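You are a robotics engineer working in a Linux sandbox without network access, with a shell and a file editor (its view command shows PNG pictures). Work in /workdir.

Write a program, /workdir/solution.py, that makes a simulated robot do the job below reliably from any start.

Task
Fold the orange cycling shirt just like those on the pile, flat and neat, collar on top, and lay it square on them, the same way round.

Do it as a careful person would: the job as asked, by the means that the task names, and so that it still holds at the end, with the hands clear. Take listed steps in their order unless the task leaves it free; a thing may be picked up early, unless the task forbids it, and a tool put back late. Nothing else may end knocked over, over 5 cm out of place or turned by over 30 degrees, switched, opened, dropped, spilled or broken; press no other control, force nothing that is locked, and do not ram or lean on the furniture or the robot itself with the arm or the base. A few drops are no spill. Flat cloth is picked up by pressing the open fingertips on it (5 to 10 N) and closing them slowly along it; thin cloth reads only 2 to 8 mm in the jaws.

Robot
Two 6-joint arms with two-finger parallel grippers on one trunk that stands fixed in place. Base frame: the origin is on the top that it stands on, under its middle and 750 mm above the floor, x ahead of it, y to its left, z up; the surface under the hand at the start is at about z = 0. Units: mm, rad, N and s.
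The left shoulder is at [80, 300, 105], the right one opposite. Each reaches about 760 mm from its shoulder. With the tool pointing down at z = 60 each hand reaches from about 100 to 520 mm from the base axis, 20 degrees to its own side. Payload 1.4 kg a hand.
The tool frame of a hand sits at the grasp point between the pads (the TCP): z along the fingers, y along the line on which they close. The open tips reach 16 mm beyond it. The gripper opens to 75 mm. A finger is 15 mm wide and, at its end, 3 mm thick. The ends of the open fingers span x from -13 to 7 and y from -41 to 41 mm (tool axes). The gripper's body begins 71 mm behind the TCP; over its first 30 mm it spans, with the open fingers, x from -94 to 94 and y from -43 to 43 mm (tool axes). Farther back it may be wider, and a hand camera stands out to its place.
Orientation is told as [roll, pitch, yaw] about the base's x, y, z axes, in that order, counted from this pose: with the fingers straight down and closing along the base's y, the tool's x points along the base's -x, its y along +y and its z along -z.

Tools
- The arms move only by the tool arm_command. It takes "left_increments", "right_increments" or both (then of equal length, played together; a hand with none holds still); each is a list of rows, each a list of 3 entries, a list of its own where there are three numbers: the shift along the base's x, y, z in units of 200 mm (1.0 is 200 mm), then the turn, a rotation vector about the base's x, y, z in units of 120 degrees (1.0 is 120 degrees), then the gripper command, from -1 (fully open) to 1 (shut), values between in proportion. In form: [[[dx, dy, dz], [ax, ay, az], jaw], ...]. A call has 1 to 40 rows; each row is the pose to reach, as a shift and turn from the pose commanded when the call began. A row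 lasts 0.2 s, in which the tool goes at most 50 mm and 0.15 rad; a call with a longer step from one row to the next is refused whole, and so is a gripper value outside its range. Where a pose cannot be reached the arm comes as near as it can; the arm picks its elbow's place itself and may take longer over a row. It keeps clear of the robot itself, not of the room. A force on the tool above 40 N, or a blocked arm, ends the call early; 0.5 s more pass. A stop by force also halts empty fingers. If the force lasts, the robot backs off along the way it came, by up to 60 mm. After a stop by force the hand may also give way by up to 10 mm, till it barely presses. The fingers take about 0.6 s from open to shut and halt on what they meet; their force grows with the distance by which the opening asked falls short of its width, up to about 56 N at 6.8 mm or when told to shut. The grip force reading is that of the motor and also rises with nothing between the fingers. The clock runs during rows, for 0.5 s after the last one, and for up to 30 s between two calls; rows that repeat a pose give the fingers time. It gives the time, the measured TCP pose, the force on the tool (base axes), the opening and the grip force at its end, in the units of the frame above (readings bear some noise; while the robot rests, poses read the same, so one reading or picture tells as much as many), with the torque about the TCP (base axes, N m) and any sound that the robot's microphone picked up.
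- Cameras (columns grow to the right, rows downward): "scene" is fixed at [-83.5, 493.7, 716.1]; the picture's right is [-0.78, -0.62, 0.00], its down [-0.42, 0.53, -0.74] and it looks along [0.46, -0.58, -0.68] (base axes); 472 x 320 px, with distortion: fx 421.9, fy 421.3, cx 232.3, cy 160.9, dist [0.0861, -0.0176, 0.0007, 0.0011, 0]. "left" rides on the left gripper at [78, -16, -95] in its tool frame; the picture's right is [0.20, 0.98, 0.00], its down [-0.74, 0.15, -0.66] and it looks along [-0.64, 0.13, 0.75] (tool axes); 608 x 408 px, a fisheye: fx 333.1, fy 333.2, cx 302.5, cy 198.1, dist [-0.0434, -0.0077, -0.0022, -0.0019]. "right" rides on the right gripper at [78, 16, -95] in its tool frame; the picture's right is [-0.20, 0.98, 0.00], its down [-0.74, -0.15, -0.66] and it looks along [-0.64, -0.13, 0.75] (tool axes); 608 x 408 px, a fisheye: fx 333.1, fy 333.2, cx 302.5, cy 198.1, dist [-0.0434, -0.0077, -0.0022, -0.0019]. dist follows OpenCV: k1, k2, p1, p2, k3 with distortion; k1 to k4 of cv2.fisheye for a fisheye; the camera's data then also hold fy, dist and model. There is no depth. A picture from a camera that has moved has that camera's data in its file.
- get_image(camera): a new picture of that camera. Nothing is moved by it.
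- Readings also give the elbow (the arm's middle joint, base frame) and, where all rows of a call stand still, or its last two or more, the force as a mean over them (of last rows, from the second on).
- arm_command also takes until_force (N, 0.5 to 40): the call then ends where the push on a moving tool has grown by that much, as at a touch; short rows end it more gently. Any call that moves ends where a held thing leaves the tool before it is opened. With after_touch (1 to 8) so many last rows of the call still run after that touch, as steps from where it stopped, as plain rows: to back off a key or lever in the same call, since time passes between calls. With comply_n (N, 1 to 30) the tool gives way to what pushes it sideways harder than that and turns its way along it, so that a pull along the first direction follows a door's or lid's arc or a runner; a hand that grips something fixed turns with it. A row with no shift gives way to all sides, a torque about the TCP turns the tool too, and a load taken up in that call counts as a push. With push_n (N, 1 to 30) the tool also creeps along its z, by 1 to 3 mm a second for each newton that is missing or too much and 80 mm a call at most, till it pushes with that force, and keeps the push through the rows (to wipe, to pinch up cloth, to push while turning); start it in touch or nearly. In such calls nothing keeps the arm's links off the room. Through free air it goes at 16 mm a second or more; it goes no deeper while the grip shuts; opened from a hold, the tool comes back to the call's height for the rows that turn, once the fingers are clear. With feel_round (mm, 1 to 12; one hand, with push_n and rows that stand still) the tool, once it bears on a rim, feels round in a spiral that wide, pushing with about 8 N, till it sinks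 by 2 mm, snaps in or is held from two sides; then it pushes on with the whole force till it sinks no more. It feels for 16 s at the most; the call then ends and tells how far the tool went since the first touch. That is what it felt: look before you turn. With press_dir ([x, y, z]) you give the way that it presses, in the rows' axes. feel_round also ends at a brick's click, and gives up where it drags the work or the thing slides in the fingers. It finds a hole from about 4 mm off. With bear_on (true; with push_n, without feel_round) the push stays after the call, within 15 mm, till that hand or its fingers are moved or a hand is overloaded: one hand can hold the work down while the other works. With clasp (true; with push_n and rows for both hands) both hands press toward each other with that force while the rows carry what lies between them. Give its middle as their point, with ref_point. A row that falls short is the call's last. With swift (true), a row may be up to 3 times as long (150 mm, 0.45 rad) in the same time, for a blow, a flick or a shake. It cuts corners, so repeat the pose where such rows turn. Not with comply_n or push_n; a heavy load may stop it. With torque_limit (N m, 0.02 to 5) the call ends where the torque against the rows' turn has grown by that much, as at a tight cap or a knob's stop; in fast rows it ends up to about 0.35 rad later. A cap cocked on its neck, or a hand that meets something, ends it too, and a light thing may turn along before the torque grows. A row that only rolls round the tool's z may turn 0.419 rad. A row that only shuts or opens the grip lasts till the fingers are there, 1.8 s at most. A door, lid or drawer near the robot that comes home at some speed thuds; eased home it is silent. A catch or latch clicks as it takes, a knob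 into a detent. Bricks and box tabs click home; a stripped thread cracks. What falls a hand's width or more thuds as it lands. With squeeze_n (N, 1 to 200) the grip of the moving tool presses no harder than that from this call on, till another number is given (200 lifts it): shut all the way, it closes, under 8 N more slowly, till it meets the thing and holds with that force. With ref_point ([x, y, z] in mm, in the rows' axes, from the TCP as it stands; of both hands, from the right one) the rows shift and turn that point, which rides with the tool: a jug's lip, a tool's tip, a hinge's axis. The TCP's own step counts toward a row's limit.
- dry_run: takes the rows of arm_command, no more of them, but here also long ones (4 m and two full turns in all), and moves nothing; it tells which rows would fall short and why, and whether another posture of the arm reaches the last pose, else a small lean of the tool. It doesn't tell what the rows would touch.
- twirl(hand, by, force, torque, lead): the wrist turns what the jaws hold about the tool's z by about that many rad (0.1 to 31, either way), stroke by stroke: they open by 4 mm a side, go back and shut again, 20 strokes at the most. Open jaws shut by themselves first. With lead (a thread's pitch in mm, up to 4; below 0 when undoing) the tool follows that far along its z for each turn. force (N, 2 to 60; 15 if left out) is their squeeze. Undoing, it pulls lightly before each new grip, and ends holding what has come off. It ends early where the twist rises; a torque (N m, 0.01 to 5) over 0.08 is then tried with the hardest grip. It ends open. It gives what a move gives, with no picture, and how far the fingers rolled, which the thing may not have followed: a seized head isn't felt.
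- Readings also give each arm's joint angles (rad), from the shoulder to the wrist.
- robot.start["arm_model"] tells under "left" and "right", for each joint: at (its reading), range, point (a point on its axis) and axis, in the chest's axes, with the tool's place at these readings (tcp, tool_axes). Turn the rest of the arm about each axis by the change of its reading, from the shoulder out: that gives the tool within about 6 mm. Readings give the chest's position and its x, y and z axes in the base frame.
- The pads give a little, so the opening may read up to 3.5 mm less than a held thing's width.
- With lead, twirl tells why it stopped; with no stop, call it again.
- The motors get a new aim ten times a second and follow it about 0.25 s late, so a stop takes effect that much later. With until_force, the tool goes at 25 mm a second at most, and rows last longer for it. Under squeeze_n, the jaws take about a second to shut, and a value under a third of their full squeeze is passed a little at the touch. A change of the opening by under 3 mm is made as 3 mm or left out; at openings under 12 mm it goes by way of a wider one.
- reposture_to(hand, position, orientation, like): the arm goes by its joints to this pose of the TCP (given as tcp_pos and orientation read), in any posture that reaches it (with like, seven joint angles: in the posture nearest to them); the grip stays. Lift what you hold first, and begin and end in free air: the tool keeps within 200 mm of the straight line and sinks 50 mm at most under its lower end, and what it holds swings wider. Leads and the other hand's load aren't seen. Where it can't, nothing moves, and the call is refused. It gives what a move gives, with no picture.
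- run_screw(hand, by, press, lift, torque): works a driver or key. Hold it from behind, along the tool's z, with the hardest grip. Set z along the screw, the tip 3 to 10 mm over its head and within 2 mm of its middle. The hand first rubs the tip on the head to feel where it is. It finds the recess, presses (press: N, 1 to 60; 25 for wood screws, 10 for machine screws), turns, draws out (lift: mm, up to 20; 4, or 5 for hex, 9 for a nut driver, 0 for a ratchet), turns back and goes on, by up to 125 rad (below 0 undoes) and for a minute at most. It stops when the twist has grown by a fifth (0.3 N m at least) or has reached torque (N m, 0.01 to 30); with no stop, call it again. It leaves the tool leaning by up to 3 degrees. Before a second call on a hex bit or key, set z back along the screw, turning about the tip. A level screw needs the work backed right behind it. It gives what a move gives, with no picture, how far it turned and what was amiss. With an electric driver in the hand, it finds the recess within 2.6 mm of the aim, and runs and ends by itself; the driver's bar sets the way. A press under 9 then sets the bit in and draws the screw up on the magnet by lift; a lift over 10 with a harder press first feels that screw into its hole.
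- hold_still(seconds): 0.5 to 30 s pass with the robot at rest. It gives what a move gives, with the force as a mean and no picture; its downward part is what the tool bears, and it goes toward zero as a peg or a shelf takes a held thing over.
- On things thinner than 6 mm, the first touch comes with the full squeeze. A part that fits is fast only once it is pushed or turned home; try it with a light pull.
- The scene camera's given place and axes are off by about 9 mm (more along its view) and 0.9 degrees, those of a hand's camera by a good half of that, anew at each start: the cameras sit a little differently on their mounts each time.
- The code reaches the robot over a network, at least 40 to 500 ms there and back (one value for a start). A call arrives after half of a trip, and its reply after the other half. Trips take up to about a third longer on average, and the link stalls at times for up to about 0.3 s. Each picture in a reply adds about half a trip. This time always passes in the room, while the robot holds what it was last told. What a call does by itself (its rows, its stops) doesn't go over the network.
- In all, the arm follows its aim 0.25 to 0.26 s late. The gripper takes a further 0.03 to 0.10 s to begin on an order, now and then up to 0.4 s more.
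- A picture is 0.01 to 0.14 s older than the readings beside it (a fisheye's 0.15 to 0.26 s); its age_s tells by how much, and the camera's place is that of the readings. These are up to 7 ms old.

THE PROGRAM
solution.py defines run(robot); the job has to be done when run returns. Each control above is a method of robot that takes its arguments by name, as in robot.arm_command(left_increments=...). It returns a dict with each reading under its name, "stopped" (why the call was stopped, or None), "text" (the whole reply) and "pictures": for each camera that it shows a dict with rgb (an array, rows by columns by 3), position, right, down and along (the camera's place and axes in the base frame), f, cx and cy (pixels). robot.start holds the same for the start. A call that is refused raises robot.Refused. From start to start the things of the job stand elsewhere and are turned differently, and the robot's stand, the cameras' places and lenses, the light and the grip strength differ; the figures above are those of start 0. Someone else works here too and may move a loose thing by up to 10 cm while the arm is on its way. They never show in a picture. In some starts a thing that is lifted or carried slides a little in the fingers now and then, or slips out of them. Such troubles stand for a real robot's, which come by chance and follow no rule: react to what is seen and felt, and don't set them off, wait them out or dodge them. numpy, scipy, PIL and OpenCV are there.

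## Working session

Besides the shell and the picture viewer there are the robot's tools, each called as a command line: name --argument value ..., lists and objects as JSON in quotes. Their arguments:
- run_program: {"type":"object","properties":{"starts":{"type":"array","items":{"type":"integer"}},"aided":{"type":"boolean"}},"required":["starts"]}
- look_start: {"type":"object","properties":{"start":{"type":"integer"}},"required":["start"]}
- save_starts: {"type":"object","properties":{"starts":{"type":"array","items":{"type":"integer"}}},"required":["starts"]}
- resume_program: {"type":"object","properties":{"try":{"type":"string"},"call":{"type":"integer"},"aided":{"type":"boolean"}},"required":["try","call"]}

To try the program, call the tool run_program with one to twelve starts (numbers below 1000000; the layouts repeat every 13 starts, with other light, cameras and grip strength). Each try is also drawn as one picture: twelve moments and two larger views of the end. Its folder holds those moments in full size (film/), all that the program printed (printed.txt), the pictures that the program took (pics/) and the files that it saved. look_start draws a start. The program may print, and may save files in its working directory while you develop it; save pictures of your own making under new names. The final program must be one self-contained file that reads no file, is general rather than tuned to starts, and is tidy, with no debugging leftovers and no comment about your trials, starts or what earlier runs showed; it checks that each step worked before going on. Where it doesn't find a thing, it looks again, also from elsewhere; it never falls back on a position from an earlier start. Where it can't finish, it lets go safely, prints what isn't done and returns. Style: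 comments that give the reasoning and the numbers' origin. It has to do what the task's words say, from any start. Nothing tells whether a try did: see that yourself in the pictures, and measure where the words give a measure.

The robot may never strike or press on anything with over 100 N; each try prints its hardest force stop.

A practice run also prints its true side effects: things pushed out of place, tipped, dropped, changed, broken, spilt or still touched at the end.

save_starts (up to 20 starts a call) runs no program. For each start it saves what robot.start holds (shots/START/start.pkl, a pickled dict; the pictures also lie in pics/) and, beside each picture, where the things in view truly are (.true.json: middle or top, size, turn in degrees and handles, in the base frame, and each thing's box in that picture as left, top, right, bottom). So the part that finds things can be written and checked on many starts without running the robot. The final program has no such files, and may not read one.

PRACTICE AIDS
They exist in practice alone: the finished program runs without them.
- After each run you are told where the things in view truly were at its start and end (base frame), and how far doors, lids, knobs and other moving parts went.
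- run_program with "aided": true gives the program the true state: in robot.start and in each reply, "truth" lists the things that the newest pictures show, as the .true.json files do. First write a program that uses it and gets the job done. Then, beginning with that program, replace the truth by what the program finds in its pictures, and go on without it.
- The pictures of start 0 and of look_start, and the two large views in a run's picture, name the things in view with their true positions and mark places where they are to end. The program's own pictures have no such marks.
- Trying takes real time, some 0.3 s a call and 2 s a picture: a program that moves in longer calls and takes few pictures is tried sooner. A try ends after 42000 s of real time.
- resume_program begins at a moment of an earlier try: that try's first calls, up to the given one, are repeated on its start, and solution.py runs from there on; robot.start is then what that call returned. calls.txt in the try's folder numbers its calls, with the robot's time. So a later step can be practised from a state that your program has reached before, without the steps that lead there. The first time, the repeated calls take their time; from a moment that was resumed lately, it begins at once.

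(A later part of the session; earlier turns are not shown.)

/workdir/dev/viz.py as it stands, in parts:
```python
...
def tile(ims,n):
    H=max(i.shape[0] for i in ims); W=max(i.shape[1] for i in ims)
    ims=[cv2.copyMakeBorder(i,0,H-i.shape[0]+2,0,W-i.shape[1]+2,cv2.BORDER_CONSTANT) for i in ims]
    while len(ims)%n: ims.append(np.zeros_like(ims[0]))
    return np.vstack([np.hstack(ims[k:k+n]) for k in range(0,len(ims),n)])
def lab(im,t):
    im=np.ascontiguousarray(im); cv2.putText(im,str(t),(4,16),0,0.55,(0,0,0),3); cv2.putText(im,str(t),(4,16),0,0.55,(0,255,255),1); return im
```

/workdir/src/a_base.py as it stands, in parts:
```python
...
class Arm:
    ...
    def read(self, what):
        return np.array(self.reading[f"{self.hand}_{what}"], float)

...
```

resume_program --try "035_start111" --call 64

```text
start 111: the program ran to its end; ended at 111 s after 11 calls; force stops 0; side effects: none; picture: runs/037_start111/film.png
truly, at the start (base frame, mm): orange cycling shirt middle [278.0, -9.0, 2.0], its own corners (two of the hem, then the upper outer ends) [[511.0, 155.0, 2.0], [508.0, -178.0, 2.0], [160.0, -260.0, 3.0], [167.0, 244.0, 3.0]], the middle of its top edge [75.0, -7.0, 2.0], 100% lying open; folded blue shirt middle [282.0, 479.0, 31.0], turned 66.0 degrees; folded yellow shirt middle [277.0, 485.0, 10.0], turned 64.0 degrees
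truly, at the end (base frame, mm): orange cycling shirt middle [232.0, 8.0, 12.0], its own corners (two of the hem, then the upper outer ends) [[143.0, 47.0, 13.0], [127.0, 9.0, 19.0], [193.0, 44.0, 15.0], [174.0, -28.0, 5.0]], the middle of its top edge [131.0, 50.0, 2.0], 28% lying open; folded blue shirt middle [282.0, 479.0, 31.0], turned 66.0 degrees; folded yellow shirt middle [277.0, 485.0, 10.0], turned 64.0 degrees
```

```bash
cd /workdir; cat > dev/labview.py <<'EOF'
exec(open('/workdir/dev/viz.py').read())
fs=[f for r in sys.argv[1].split(',') for f in sorted(glob.glob(f'/workdir/runs/{r}_start*/v*.jpg'))]; W=int(sys.argv[2])
ims=[lab(cv2.resize(cv2.imread(f),(W,W*cv2.imread(f).shape[0]//cv2.imread(f).shape[1]),interpolation=cv2.INTER_AREA),f.split('/')[-1][1:-4]) for f in fs]
H=max(i.shape[0] for i in ims); ims=[np.pad(i,((0,H-i.shape[0]),(0,0),(0,0))) for i in ims]
cv2.imwrite('/workdir/dev/m.png',tile(ims,int(sys.argv[3])))
EOF
cut -c1-130 runs/037_start111/log.txt; python3 dev/labview.py 037 500 3
```

```text
 t=103.8 l n=3 tip [147. 105.  66.] err [-1.  1. -5.] lean 20 hd 159 F [-0.9 -1.  -1.2] gap 18.4 q [ 0.7 -0.3  2.4  1.1  1.2  1.9]
 t=103.8 r n=3 tip [122. -15.  67.] err [-0. -2. -5.] lean 33 hd 172 F [ 0.4 -0.1 -1.8] gap 17.6 q [ 1.   0.2  1.9  1.1  1.  -0.3]
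 t=105.2 l n=2 tip [147. 105.  67.] err [-0.  1. -5.] lean 20 hd 158 F [-1.  -0.6 -0.6] gap 0.0 q [ 0.7 -0.3  2.4  1.1  1.2  1.9] 
 t=105.2 r n=2 tip [123. -14.  68.] err [-0. -2. -5.] lean 33 hd 172 F [-0.5  0.   0.6] gap 1.4 q [ 1.   0.2  1.9  1.1  1.  -0.3] 
GAPS [array(0.), array(1.4)]
 t=107.0 l n=4 tip [149. 102.  35.] err [ 2. -1.  3.] lean 19 hd 159 F [0.6 0.8 1. ] gap 50.0 q [ 0.7 -0.3  2.5  0.9  1.2  1.9]   
 t=107.0 r n=4 tip [122. -11.  36.] err [-0.  2.  4.] lean 32 hd 173 F [-0.1 -0.7  1.4] gap 49.7 q [ 1.1  0.3  1.9  1.   1.  -0.3]
 t=108.4 l n=3 tip [154. 115.  72.] err [-2. -0. -2.] lean 19 hd 159 F [ 1.2 -0.7 -1.5] gap 50.0 q [ 0.6 -0.3  2.3  1.2  1.2  1.8]
 t=108.4 r n=3 tip [140. -24.  66.] err [-3. -1. -5.] lean 31 hd 172 F [-0.7  0.5 -2. ] gap 49.7 q [ 1.   0.2  1.9  1.1  1.  -0.4]
 t=110.4 l n=3 tip [153. 115.  73.] err [-2. -0. -1.] lean 19 hd 159 F [-1.2  0.2 -1.8] gap 0.0 q [ 0.6 -0.3  2.3  1.2  1.2  1.8] 
 t=110.4 r n=3 tip [140. -24.  66.] err [-3. -1. -4.] lean 31 hd 172 F [-0.6  1.5 -0.5] gap 0.0 q [ 1.   0.2  1.9  1.1  1.  -0.4] 
GAPS [array(0.), array(0.)]
```

View /workdir/dev/m.png

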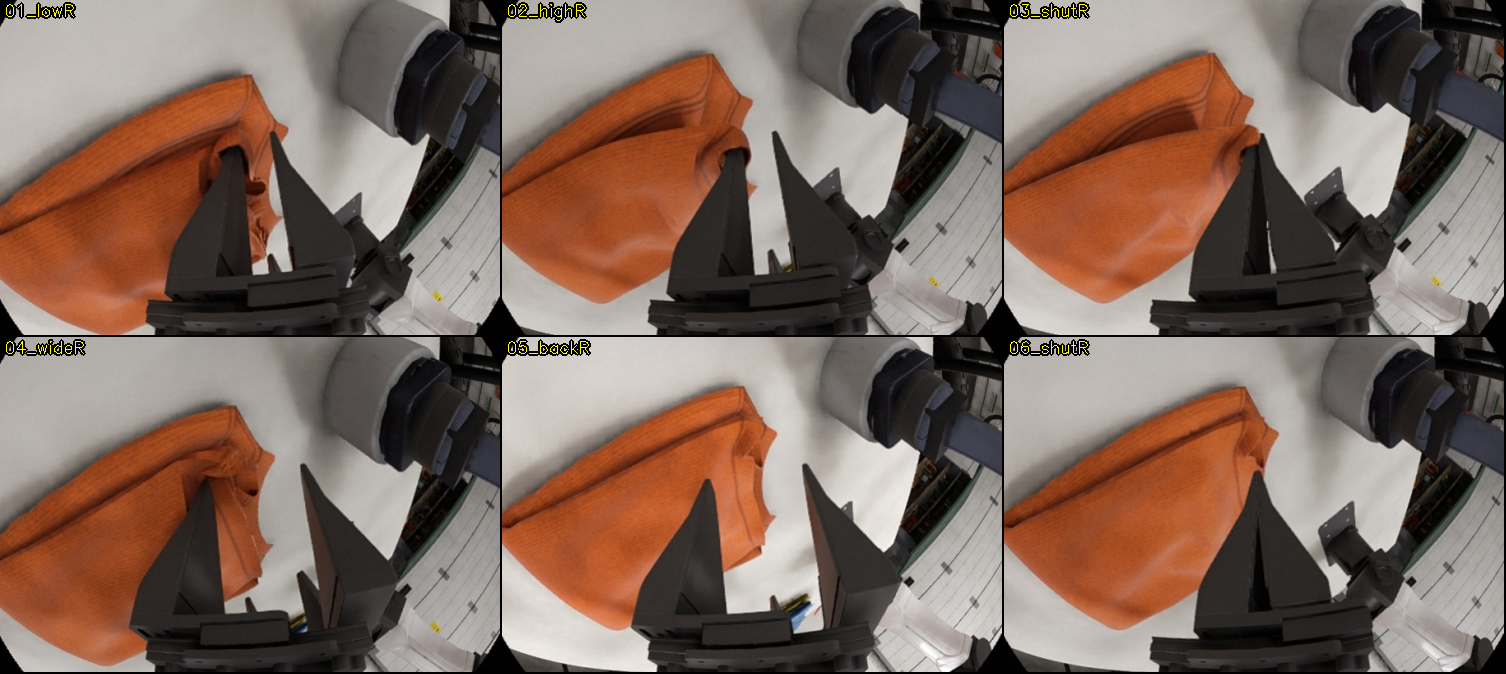

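```bash
cd /workdir; ls; wc -l src/*; cat build.sh; cat src/a_base.py
```

```text
__pycache__
build.sh
dev
lab.sh
lab2.sh
log.txt
old
pics
runs
shots
solution.py
src
start0
views.pkl
  480 src/a_base.py
  242 src/b_see.py
  111 src/c_pile.py
  881 src/d_job.py
 1714 total
cat src/a_base.py src/b_see.py src/c_pile.py src/d_job.py dev/hooks.py dev/var.py > solution.py
"""Folds the orange T-shirt like those on the pile and lays it square on them.

The shirt lies front down. Each sleeve is swung over its back together with that side, the hem is laid
on the shoulders, and the packet is turned round on the table. Both hands then lift it by its fold and
draw it over the pile's near edge, so that it comes to lie front and collar up. A pile that the two
hands cannot reach together is pushed nearer for this and put back afterwards.

All places come from the hands' cameras. Units: mm, rad and N, in the base frame unless said otherwise.
"""
import collections
import functools
import itertools

import cv2
import numpy as np
from scipy.ndimage import map_coordinates
from scipy.optimize import least_squares
from scipy.spatial import cKDTree
from scipy.spatial.transform import Rotation

HANDS = ("left", "right")
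DOWN = np.diag([-1.0, 1.0, -1.0])   # tool axes at orientation [0, 0, 0]
TIP = np.array([-3.0, 0.0, 16.0])   # middle of the fingertips in the tool frame, from the gripper's data
FULL_OPENING = 75.0
HELD_BACK = "the robot held the arm back"


class Trouble(Exception):
    """A step has failed in a way that the program cannot mend."""


# ---------------------------------------------------------------- geometry

def unit(v):
    v = np.asarray(v, float)
    return v / (np.linalg.norm(v) + 1e-12)


def limit(v, most):
    return v * min(1.0, most / (np.linalg.norm(v) + 1e-12))


def turn(vector):
    return Rotation.from_rotvec(vector).as_matrix()


def turn_vector(matrix):
    return Rotation.from_matrix(matrix).as_rotvec()


def bearing(v):
    return np.arctan2(v[1], v[0])


def toward(angle):
    return np.array([np.cos(angle), np.sin(angle)])


def wrap(angle):
    return (angle + np.pi) % (2 * np.pi) - np.pi


def at(xy, z):
    return np.array([xy[0], xy[1], z], float)


def normal(v):
    return np.array([-v[1], v[0]])


def mirror(point, a, b):
    """The point's image in the line through a and b."""
    d = unit(np.subtract(b, a))
    return 2 * (a + d * ((np.asarray(point) - a) @ d)) - point


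class Frame:
    """A garment's own axes on the table: u from collar to hem, v to the left of that."""

    def __init__(self, origin, angle):
        self.origin, self.angle = np.array(origin, float), float(angle)
        self.axes = np.array([toward(angle), toward(angle + np.pi / 2)])

    def world(self, uv):
        return self.origin + np.asarray(uv, float) @ self.axes

    def local(self, xy):
        return (np.asarray(xy, float) - self.origin) @ self.axes.T

    def moved(self, uv, by=0.0):
        return Frame(self.world(uv), self.angle + by)

    def seen(self, other):
        """The shift and turn that lead from this frame to the other."""
        return self.local(other.origin), wrap(other.angle - self.angle)

    def between(self, other, share, turned):
        return Frame(self.origin + (other.origin - self.origin) * share, self.angle + turned)


def edge_distance(points, polygon):
    """Distance of each point from an anticlockwise polygon, positive outside."""
    side = np.roll(polygon, -1, 0) - polygon
    d = points[:, None] - polygon
    t = np.clip((d * side).sum(-1) / (side * side).sum(-1), 0, 1)
    r = d - t[..., None] * side
    i = (r * r).sum(-1).argmin(1)
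    r, side = r[np.arange(len(points)), i], side[i]
    return np.hypot(*r.T) * np.sign(r[:, 0] * side[:, 1] - r[:, 1] * side[:, 0])


def box(length, width):
    return np.array([(-1, -1), (1, -1), (1, 1), (-1, 1)]) * [length / 2, width / 2]


def along_line(corners, step):
    """Evenly spaced points on a line through the given corners."""
    corners = np.asarray(corners, float)
    s = np.r_[0, np.cumsum(np.linalg.norm(np.diff(corners, axis=0), axis=1))]
    t = np.linspace(0, s[-1], max(2, int(s[-1] / step)))
    return np.c_[np.interp(t, s, corners[:, 0]), np.interp(t, s, corners[:, 1])]


def ring(middle, radius):
    return middle + radius * toward(np.arange(0, 2 * np.pi, 0.5)).T


# ---------------------------------------------------------------- the arms
#
# The arms have six joints and meet each other easily, so all moves are planned as postures. A "step"
# is a dict with a posture for each moving arm, "ways" is one with a list of postures for each.

# A goal for the fingertips: their place, the bearing along which they close, the way they point, and
# how many mm a miss of one rad in their lean across that bearing is worth beyond the usual.
Goal = collections.namedtuple("Goal", "tip heading pointing firm", defaults=[0])


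def aim_at(xy, z, heading, lean=(0, 0), firm=0):
    return Goal(at(xy, z), heading, unit(at(lean, -1)), firm)


class Arm:
    """One arm: its kinematics and the errors of its readings.

    Postures (q) are true joint angles, that is readings plus `offsets`; only `move` turns them
    into commands."""

    JOINTS = [0, 1, 3, 4, 5, 6]     # the third entry of the readings is no joint
    STIFFNESS = np.array([80, 80, 80, 10, 10, 10.0])    # N m for each rad that a joint trails its aim
    # Spheres that wrap the base, upper arm, forearm, wrist and hand to within 15 mm of how the robot's
    # collision guard has them. The hand's, and the corners of the gripper's body, are in tool axes.
    RADII = np.array([57, 55, 55, 55, 55, 45, 45, 32, 46, 33, 33, 14, 11, 11, 9, 8, 15, 5])
    HAND = np.array([(-75, 0, -108), (-42, 52, -102), (-42, -52, -102), (88, 24, -112), (42, 15, -110),
                     (-15, 0, -50), TIP])
    BODY = np.array([(x, y, -85.0) for x in (-90, -30, 30) for y in (-40, 40)])

    def __init__(self, robot, hand):
        self.robot, self.hand, self.reading = robot, hand, robot.start
        self.other = self.pile = None
        self.side = 1 if hand == "left" else -1     # the arms are mirror images
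        model = robot.start["arm_model"][hand]
        chest = np.array(robot.start["chest position"], float)
        self.q0 = np.array(model["at"])[self.JOINTS]
        self.points = np.array(model["point"])[self.JOINTS] + chest
        self.axes = np.array([unit(a) for a in np.array(model["axis"])[self.JOINTS]])
        self.cross = np.array([np.cross(np.eye(3), a) for a in self.axes])
        self.tcp0 = np.array(model["tcp"]) + chest
        self.tool0 = Rotation.from_matrix(np.array(model["tool_axes"]).T).as_matrix()
        self.base = self.points[0, :2]
        ranges = np.array(model["range"])[self.JOINTS]
        self.low, self.high = ranges[:, 0] + 0.08, ranges[:, 1] - 0.08
        self.low[2] = 0.75          # a nearly straight arm follows its aim badly
        if hand == "right":
            self.low[0] = -0.36     # bicycles stand close on this side, and a handlebar may overhang the table
        self.offsets = np.zeros(6)
        self.mount = np.zeros(6)    # the camera's turn and shift on its mount, in tool axes
        self.rest = np.array([max(-0.5, self.low[0] + 0.15), -0.1, 1.5, 1.3, np.pi / 2, 0.0])
        self.resting_spheres = self.spheres(*self.chain(self.rest))
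        self.aim, self.opening = self.read_pose(), FULL_OPENING
        picture = robot.start["pictures"][hand]
        place, tool = self.aim
        self.lens = {k: v for k, v in picture.items() if k != "rgb"}
        self.camera = tool.T @ (picture["position"] - place)
        self.camera_axes = np.array([picture["right"], picture["down"], picture["along"]]) @ tool

    def read(self, what):
        return np.array(self.reading[f"{self.hand}_{what}"], float)

    def read_pose(self):
        return self.read("tcp_pos"), Rotation.from_euler("xyz", self.read("orientation")).as_matrix() @ DOWN

    def posture(self):
        return self.read("joint angles")[self.JOINTS] + self.offsets

    def reach(self, xy):
        return np.linalg.norm(np.asarray(xy) - self.base, axis=-1)

    def chain(self, q):
        """TCP, tool axes, and a point and the axis of each joint."""
        R, t, points, axes = np.eye(3), np.zeros(3), [], []
        for point, axis, K, d in zip(self.points, self.axes, self.cross, q - self.q0):
            points.append(R @ point + t)
            axes.append(R @ axis)
            step = np.eye(3) + np.sin(d) * K + (1 - np.cos(d)) * K @ K
            t, R = t + R @ (point - step @ point), R @ step
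        return R @ self.tcp0 + t, R @ self.tool0, np.array(points), np.array(axes)

    def tip(self, q=None):
        """The fingertips' place and the tool axes, in posture q or else as the arm stands."""
        place, tool = self.chain(self.posture() if q is None else q)[:2]
        return place + tool @ TIP, tool

    def lowest(self, q=None):
        """The height of the fingertips' lower corner: they are 20 mm wide."""
        tip, tool = self.tip(q)
        return tip[2] - 10 * abs(tool[2, 0])

    def spheres(self, place, tool, points, axes):
        shoulder, elbow, forearm, wrist = points[1:5]
        ahead, outward = unit(forearm - elbow), self.side * axes[4]
        crank = elbow + 89 * np.cross(ahead, axes[2])
        return np.vstack([at(self.base, 40), np.linspace(shoulder, elbow, 4),
                          crank, (crank + forearm) / 2 - 35 * ahead, forearm - 70 * ahead,
                          (2 * forearm + wrist) / 3, wrist + 31 * outward, wrist - 38 * outward,
                          place + self.HAND * [1, -self.side, 1] @ tool.T])

    def guarded(self, q):
        """The spheres where the collision guard, which goes by the readings, has them."""
        return self.spheres(*self.chain(q - self.offsets))

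    def misfit(self, q, goal, level):
        """How badly a posture meets a goal, in mm or their worth, and the middles of the arm's spheres.

        The place counts most; the fingers point as asked where reach and room allow. `level` keeps
        both tips equally high, or as unequally as the goal has them, as a pinch needs."""
        place, tool, points, axes = self.chain(q)
        elbow, spheres = points[2], self.spheres(place, tool, points, axes)
        body = place + np.vstack([self.BODY, self.camera]) @ tool.T
        # The hand and the wrist stay well over what the fingertips touch, and over the pile.
        parts = np.vstack([body, spheres[5:11] - np.outer(self.RADII[5:11], [0, 0, 1])])
        floor = min(goal.tip[2], 60) + 48
        if self.pile:
            over_pile = np.clip((70 - self.pile.distance(parts[:, :2])) / 35, 0, 1)
            floor = np.maximum(floor, (self.pile.height + 30) * over_pile)
        # The guard's clearances from the arm's base, the mast's wide foot and its pole, plus 10 mm.
        crowding = [*(112 - self.reach(body[:, :2])),
                    *(76 - np.hypot(np.hypot(*body[:, :2].T), np.maximum(body[:, 2] - 105, 0))),
                    (30 + self.RADII - np.hypot(*spheres[:, :2].T)).max(), (floor - parts[:, 2]).max()]
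        # The elbow stays over the table, clear of the room behind it.
        crowding += [0.5 * max(0, abs(elbow[1]) - 260) - 30 - elbow[0]]
        jaws, askew = toward(goal.heading), tool[:, 2] - goal.pointing
        slope = np.clip(goal.pointing[:2] @ jaws, -0.2, 0.2)
        return np.r_[3 * (place + tool @ TIP - goal.tip), 40 * wrap(bearing(tool[:, 1]) - goal.heading),
                     (40 if level else 20) * askew, goal.firm * askew[:2] @ normal(jaws),
                     (150 if level else 0) * (tool[2, 1] - slope), np.maximum(crowding, 0)], spheres

    def guess(self, goal):
        """The first posture, swung toward the goal and rolled to its heading."""
        azimuth = bearing(goal.tip[:2] - self.base)
        return np.r_[-self.side * azimuth, self.q0[1:5], -self.side * wrap(azimuth + np.pi / 2 - goal.heading)]

    def pressed(self, q, newtons):
        """The aim that makes the soft joints press the fingertips straight down from posture q."""
        _, _, points, axes = self.chain(q)
        torques = np.cross(axes, self.tip(q)[0] - points)[:, 2] * -newtons / 1000
        return q + torques / self.STIFFNESS

    def aimed_posture(self):
        """The posture that was last commanded, from which the next call's rows count."""
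        q = self.posture() - self.offsets
        for _ in range(6):
            place, tool, points, axes = self.chain(q)
            J = np.vstack([np.cross(axes, place - points).T, 200 * axes.T])
            error = np.r_[self.aim[0] - place, 200 * turn_vector(self.aim[1] @ tool.T)]
            q = q + np.linalg.solve(J.T @ J + 10 * np.eye(6), J.T @ error)
        return q + self.offsets

    def row_count(self, a, b, length, swing):
        """How many rows lead from posture a to b, each of `length` mm and `swing` rad at most."""
        poses = [self.chain(q)[:2] for q in np.linspace(a, b, 9)]
        eighths = [max(np.linalg.norm(p[0] - o[0]) / length, np.linalg.norm(turn_vector(p[1] @ o[1].T)) / swing)
                   for o, p in zip(poses, poses[1:])]
        return int(np.ceil(8 * max(eighths)))

    def clearance(self, way):
        """The least gap to the other arm, as that stands now, on a way through these postures."""
        other = self.other.guarded(self.other.posture())
        return min(gaps(self.guarded(q), other).min()
                   for a, b in zip(way, way[1:]) for q in np.linspace(a, b, 13)[1:])

    def free_way(self, goal):
        """Straight, or else round the other arm by the best of some detours, outward or upward."""
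        now = self.posture()
        ways = [[now, goal]]
        if self.clearance(ways[0]) < 30:
            for q in (now, goal):
                swung = np.r_[max(q[0] - 0.35, min(q[0], -0.2)), q[1:]]
                moved = [shifted({self: q}, [x, self.side * y, z])[self]
                         for x, y, z in ((0, 70, 30), (60, 50, 30), (0, 40, 90), (0, 170, 30))]
                ways += [[now, via, goal] for via in [swung] + moved]
        return max(ways, key=lambda way: min(self.clearance(way), 30))[1:]

    def travel(self, goal, opening=None):
        """A quick move through free air. Such rows cut corners, so the last posture is repeated."""
        for _ in range(3):
            stopped = move({self: self.free_way(goal) + [goal]}, 125, opening, swift=True)
            if stopped != HELD_BACK:
                break
            # Halfway to its rest the arm is clear of its joints' ends and of the other arm.
            move({self: [(self.posture() + self.rest) / 2]}, 45)
        if stopped:
            raise Trouble(f"the {self.hand} arm was stopped on its way ({stopped})")

    def park(self):
        """Drawn up and swung outward, out of the other arm's way and view."""
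        if np.abs(self.posture() - self.rest).max() > 0.2:
            self.travel(self.rest)

    def view_posture(self, points, side):
        """The high posture whose camera sees the points best. The wrist is rolled far over, to this
        `side` or (if 0) to either, since only then the camera looks down past the fingers."""
        free, now, best = free_field(self.hand, 14), self.posture(), None
        # Swinging the points about the base tries all angles of the first joint at once.
        swings = np.arange(max(-1.0, self.low[0] + 0.1), 1.6, 0.06)
        c, s = np.cos(swings)[:, None], -self.side * np.sin(swings)[:, None]
        x, y = (points - self.base).T
        swung = np.stack([c * x + s * y + self.base[0], c * y - s * x + self.base[1], 0 * c * x], -1)
        for (shoulder, elbow), (yaw, roll), way in itertools.product(
                ((-0.15, 0.95), (0.0, 0.9), (0.25, 0.78), (0.1, 1.1), (0.5, 0.78)),
                ((0.55, 1.3), (0.35, 1.6), (0.3, 1.9), (0.1, 1.95), (-0.1, 1.95)), (side,) if side else (1, -1)):
            q = np.array([0, shoulder, elbow, 1.43, np.pi / 2 - way * yaw, way * roll])
            place, tool = self.chain(q)[:2]
            eye = place + tool @ self.camera
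            seen = pick(free, project(self.lens, (swung - eye) @ tool @ self.camera_axes.T))
            steep = (eye[2] / np.linalg.norm(swung - eye, axis=-1)).min(1)
            score = 4 * seen.mean(1) + steep - 0.015 * abs(q[5] - now[5])
            for hand_part in (eye, place + tool @ [44, 0, -165.0]):
                dx, dy = hand_part[:2] - self.base
                score -= self.base[0] + c[:, 0] * dx - s[:, 0] * dy < 170       # stay well ahead of the mast
            if not best or score.max() > best[0]:
                best = score.max(), np.r_[swings[score.argmax()], q[1:]]
        return np.clip(best[1], self.low + self.offsets, self.high + self.offsets)

    def picture(self):
        return View(self.robot.get_image(camera=self.hand)["pictures"][self.hand], self)

    def look(self, points, side=0):
        self.travel(self.view_posture(np.asarray(points, float), side), opening=0)
        return self.picture()


def gaps(left, right):
    """The gap between each sphere of one arm and each of the other."""
    return np.linalg.norm(left[:, None] - right, axis=-1) - Arm.RADII[:, None] - Arm.RADII


def solve(goals, near, level, steady=12):
    """The step, for one arm or both, that best meets their goals, and what is left of the misfit."""
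    arms = list(goals)
    misread = [arm.guarded(near[arm]) - arm.spheres(*arm.chain(near[arm])) for arm in arms]
    first = np.concatenate([near[arm] for arm in arms])
    low = np.concatenate([arm.low + arm.offsets for arm in arms])
    high = np.concatenate([arm.high + arm.offsets for arm in arms])

    def misfit(x):
        errors, spheres = zip(*(arm.misfit(q, goals[arm], level) for arm, q in zip(arms, x.reshape(-1, 6))))
        guarded = np.add(spheres, misread)
        if len(arms) == 2:
            # The gap covers the spheres' 15 mm and nearly 10 mm that each arm may stray. Staying
            # `steady`, near the last postures, keeps the way from there short.
            gap = np.minimum(gaps(*guarded), gaps(*spheres) + 10)
            errors += (np.maximum((40 if level else 35) - gap, 0).ravel(), steady * (x - first))
        else:
            errors += ([max(32 - gaps(guarded[0], arms[0].other.resting_spheres).min(), 0)],)
        return np.concatenate(errors)

    fit = least_squares(misfit, np.clip(first, low + 1e-3, high - 1e-3), bounds=(low, high),
                        ftol=1e-4, xtol=1e-4, max_nfev=40)
    return dict(zip(arms, fit.x.reshape(-1, 6))), np.sqrt(2 * fit.cost)


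def shifted(step, by, level=False):
    """The step with the fingertips moved by so much (all alike, or a row for each arm) and the hands
    turned no more than they must."""
    goals = {}
    for (arm, q), shift in zip(step.items(), np.broadcast_to(by, (len(step), 3))):
        tip, tool = arm.tip(q)
        goals[arm] = Goal(tip + shift, bearing(tool[:, 1]), tool[:, 2])
    return solve(goals, step, level)[0]


def through(*steps):
    return {arm: [step[arm] for step in steps] for arm in steps[0]}


def step_of(ways, i):
    return {arm: way[i] for arm, way in ways.items()}


def plan(goals, level=1, flipping=0):
    """The ways through each arm's goals, the first `level` of them level, with the jaws whichever way
    round suits the whole way best. Also gives the worst misfit, or `flipping` if a flip costs more."""
    best = None
    for flips in itertools.product((0, np.pi), repeat=len(goals)):
        steps, worst = [], flipping * any(flips)
        for i, row in enumerate(zip(*goals.values())):
            wanted = {arm: goal._replace(heading=goal.heading + flip) for arm, flip, goal in zip(goals, flips, row)}
            near = steps[-1] if steps else {arm: solve({arm: goal}, {arm: arm.guess(goal)}, True)[0][arm]
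                                            for arm, goal in wanted.items()}
            step, cost = solve(wanted, near, i < level, 12 if steps else 0)
            steps.append(step)
            worst = max(worst, cost * (1.5 if i < level else 1))
            if best and worst > best[1]:
                break
        else:
            best = through(*steps), worst
    return best


def kept_apart(first, last, halvings=3):
    """The steps from the first to the last. Where two wrists would come too near halfway, as when one
    passes round the other, there are steps between at which the hands lean apart."""
    if len(first) == 2 and halvings:
        middle = {arm: (first[arm] + last[arm]) / 2 for arm in first}
        *ends, halfway = (gaps(*(arm.guarded(q) for arm, q in step.items())).min() for step in (first, last, middle))
        if halfway < min(*ends, 33) - 4:
            middle = shifted(middle, [(arm.tip(first[arm])[0] + arm.tip(last[arm])[0]) / 2 - arm.tip(q)[0]
                                      for arm, q in middle.items()])
            note("apart", float(halfway), halvings)
            return kept_apart(first, middle, halvings - 1) + kept_apart(middle, last, halvings - 1)
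    return [last]


def move(ways, length, opening=None, touching=False, swift=False):
    """Leads one arm or both along their ways, in time with each other and in rows of `length` mm at
    most. `opening` may be a list, with one for each step. Returns why the robot stopped, or None."""
    arms = list(ways)
    robot, now = arms[0].robot, {arm: arm.aimed_posture() for arm in arms}
    openings = np.broadcast_to(arms[0].opening if opening is None else opening, len(ways[arms[0]]))
    jaws, rows = arms[0].opening if np.ndim(opening) else openings[0], []
    swing = 0.39 if swift else 0.13     # a little under the limits of a row
    for i, wanted in enumerate(openings):
        for then in kept_apart(now, step_of(ways, i)):
            n = max(1, *(arm.row_count(now[arm], then[arm], length, swing) for arm in arms))
            rows += [([now[arm] + (then[arm] - now[arm]) * share for arm in arms], jaws + (wanted - jaws) * share)
                     for share in np.arange(1, n + 1) / n]
            now, jaws = then, wanted
    for first in range(0, len(rows), 40):
        increments, aims = {arm.hand + "_increments": [] for arm in arms}, {}
        for postures, jaws in rows[first:first + 40]:
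            for arm, q in zip(arms, postures):
                place, tool = aims[arm] = arm.chain(q - arm.offsets)[:2]
                increments[arm.hand + "_increments"].append([
                    ((place - arm.aim[0]) / 200).tolist(),
                    (turn_vector(tool @ arm.aim[1].T) / np.radians(120)).tolist(),
                    float(np.clip(1 - 2 * jaws / FULL_OPENING, -1, 1))])
        try:
            reading = robot.arm_command(**increments, swift=swift)
        except robot.Refused as refusal:
            return str(refusal)
        stopped = reading["stopped"]
        for arm, (place, tool) in aims.items():
            arm.reading, arm.opening = reading, jaws
            got, got_tool = arm.read_pose()
            note("moved", arm, rows, (place, tool), swift)
            if reading["stopped"]:
                arm.aim = got, got_tool
            elif touching:
                arm.aim = place, tool
            else:
                # Joint friction explains so many mm and rad, and more with cloth in tow. Beyond that
                # the robot has moved its aim, to keep the arm clear of itself.
                play, angle = (np.array([6, 6, 11]), 0.03) if swift else (15, 0.06)
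                arm.aim = (got + np.clip(place - got, -play, play),
                           turn(limit(turn_vector(tool @ got_tool.T), angle)) @ got_tool)
                if np.linalg.norm(place - got) > 40:
                    stopped = stopped or HELD_BACK
        if stopped:
            return stopped
    return None
```

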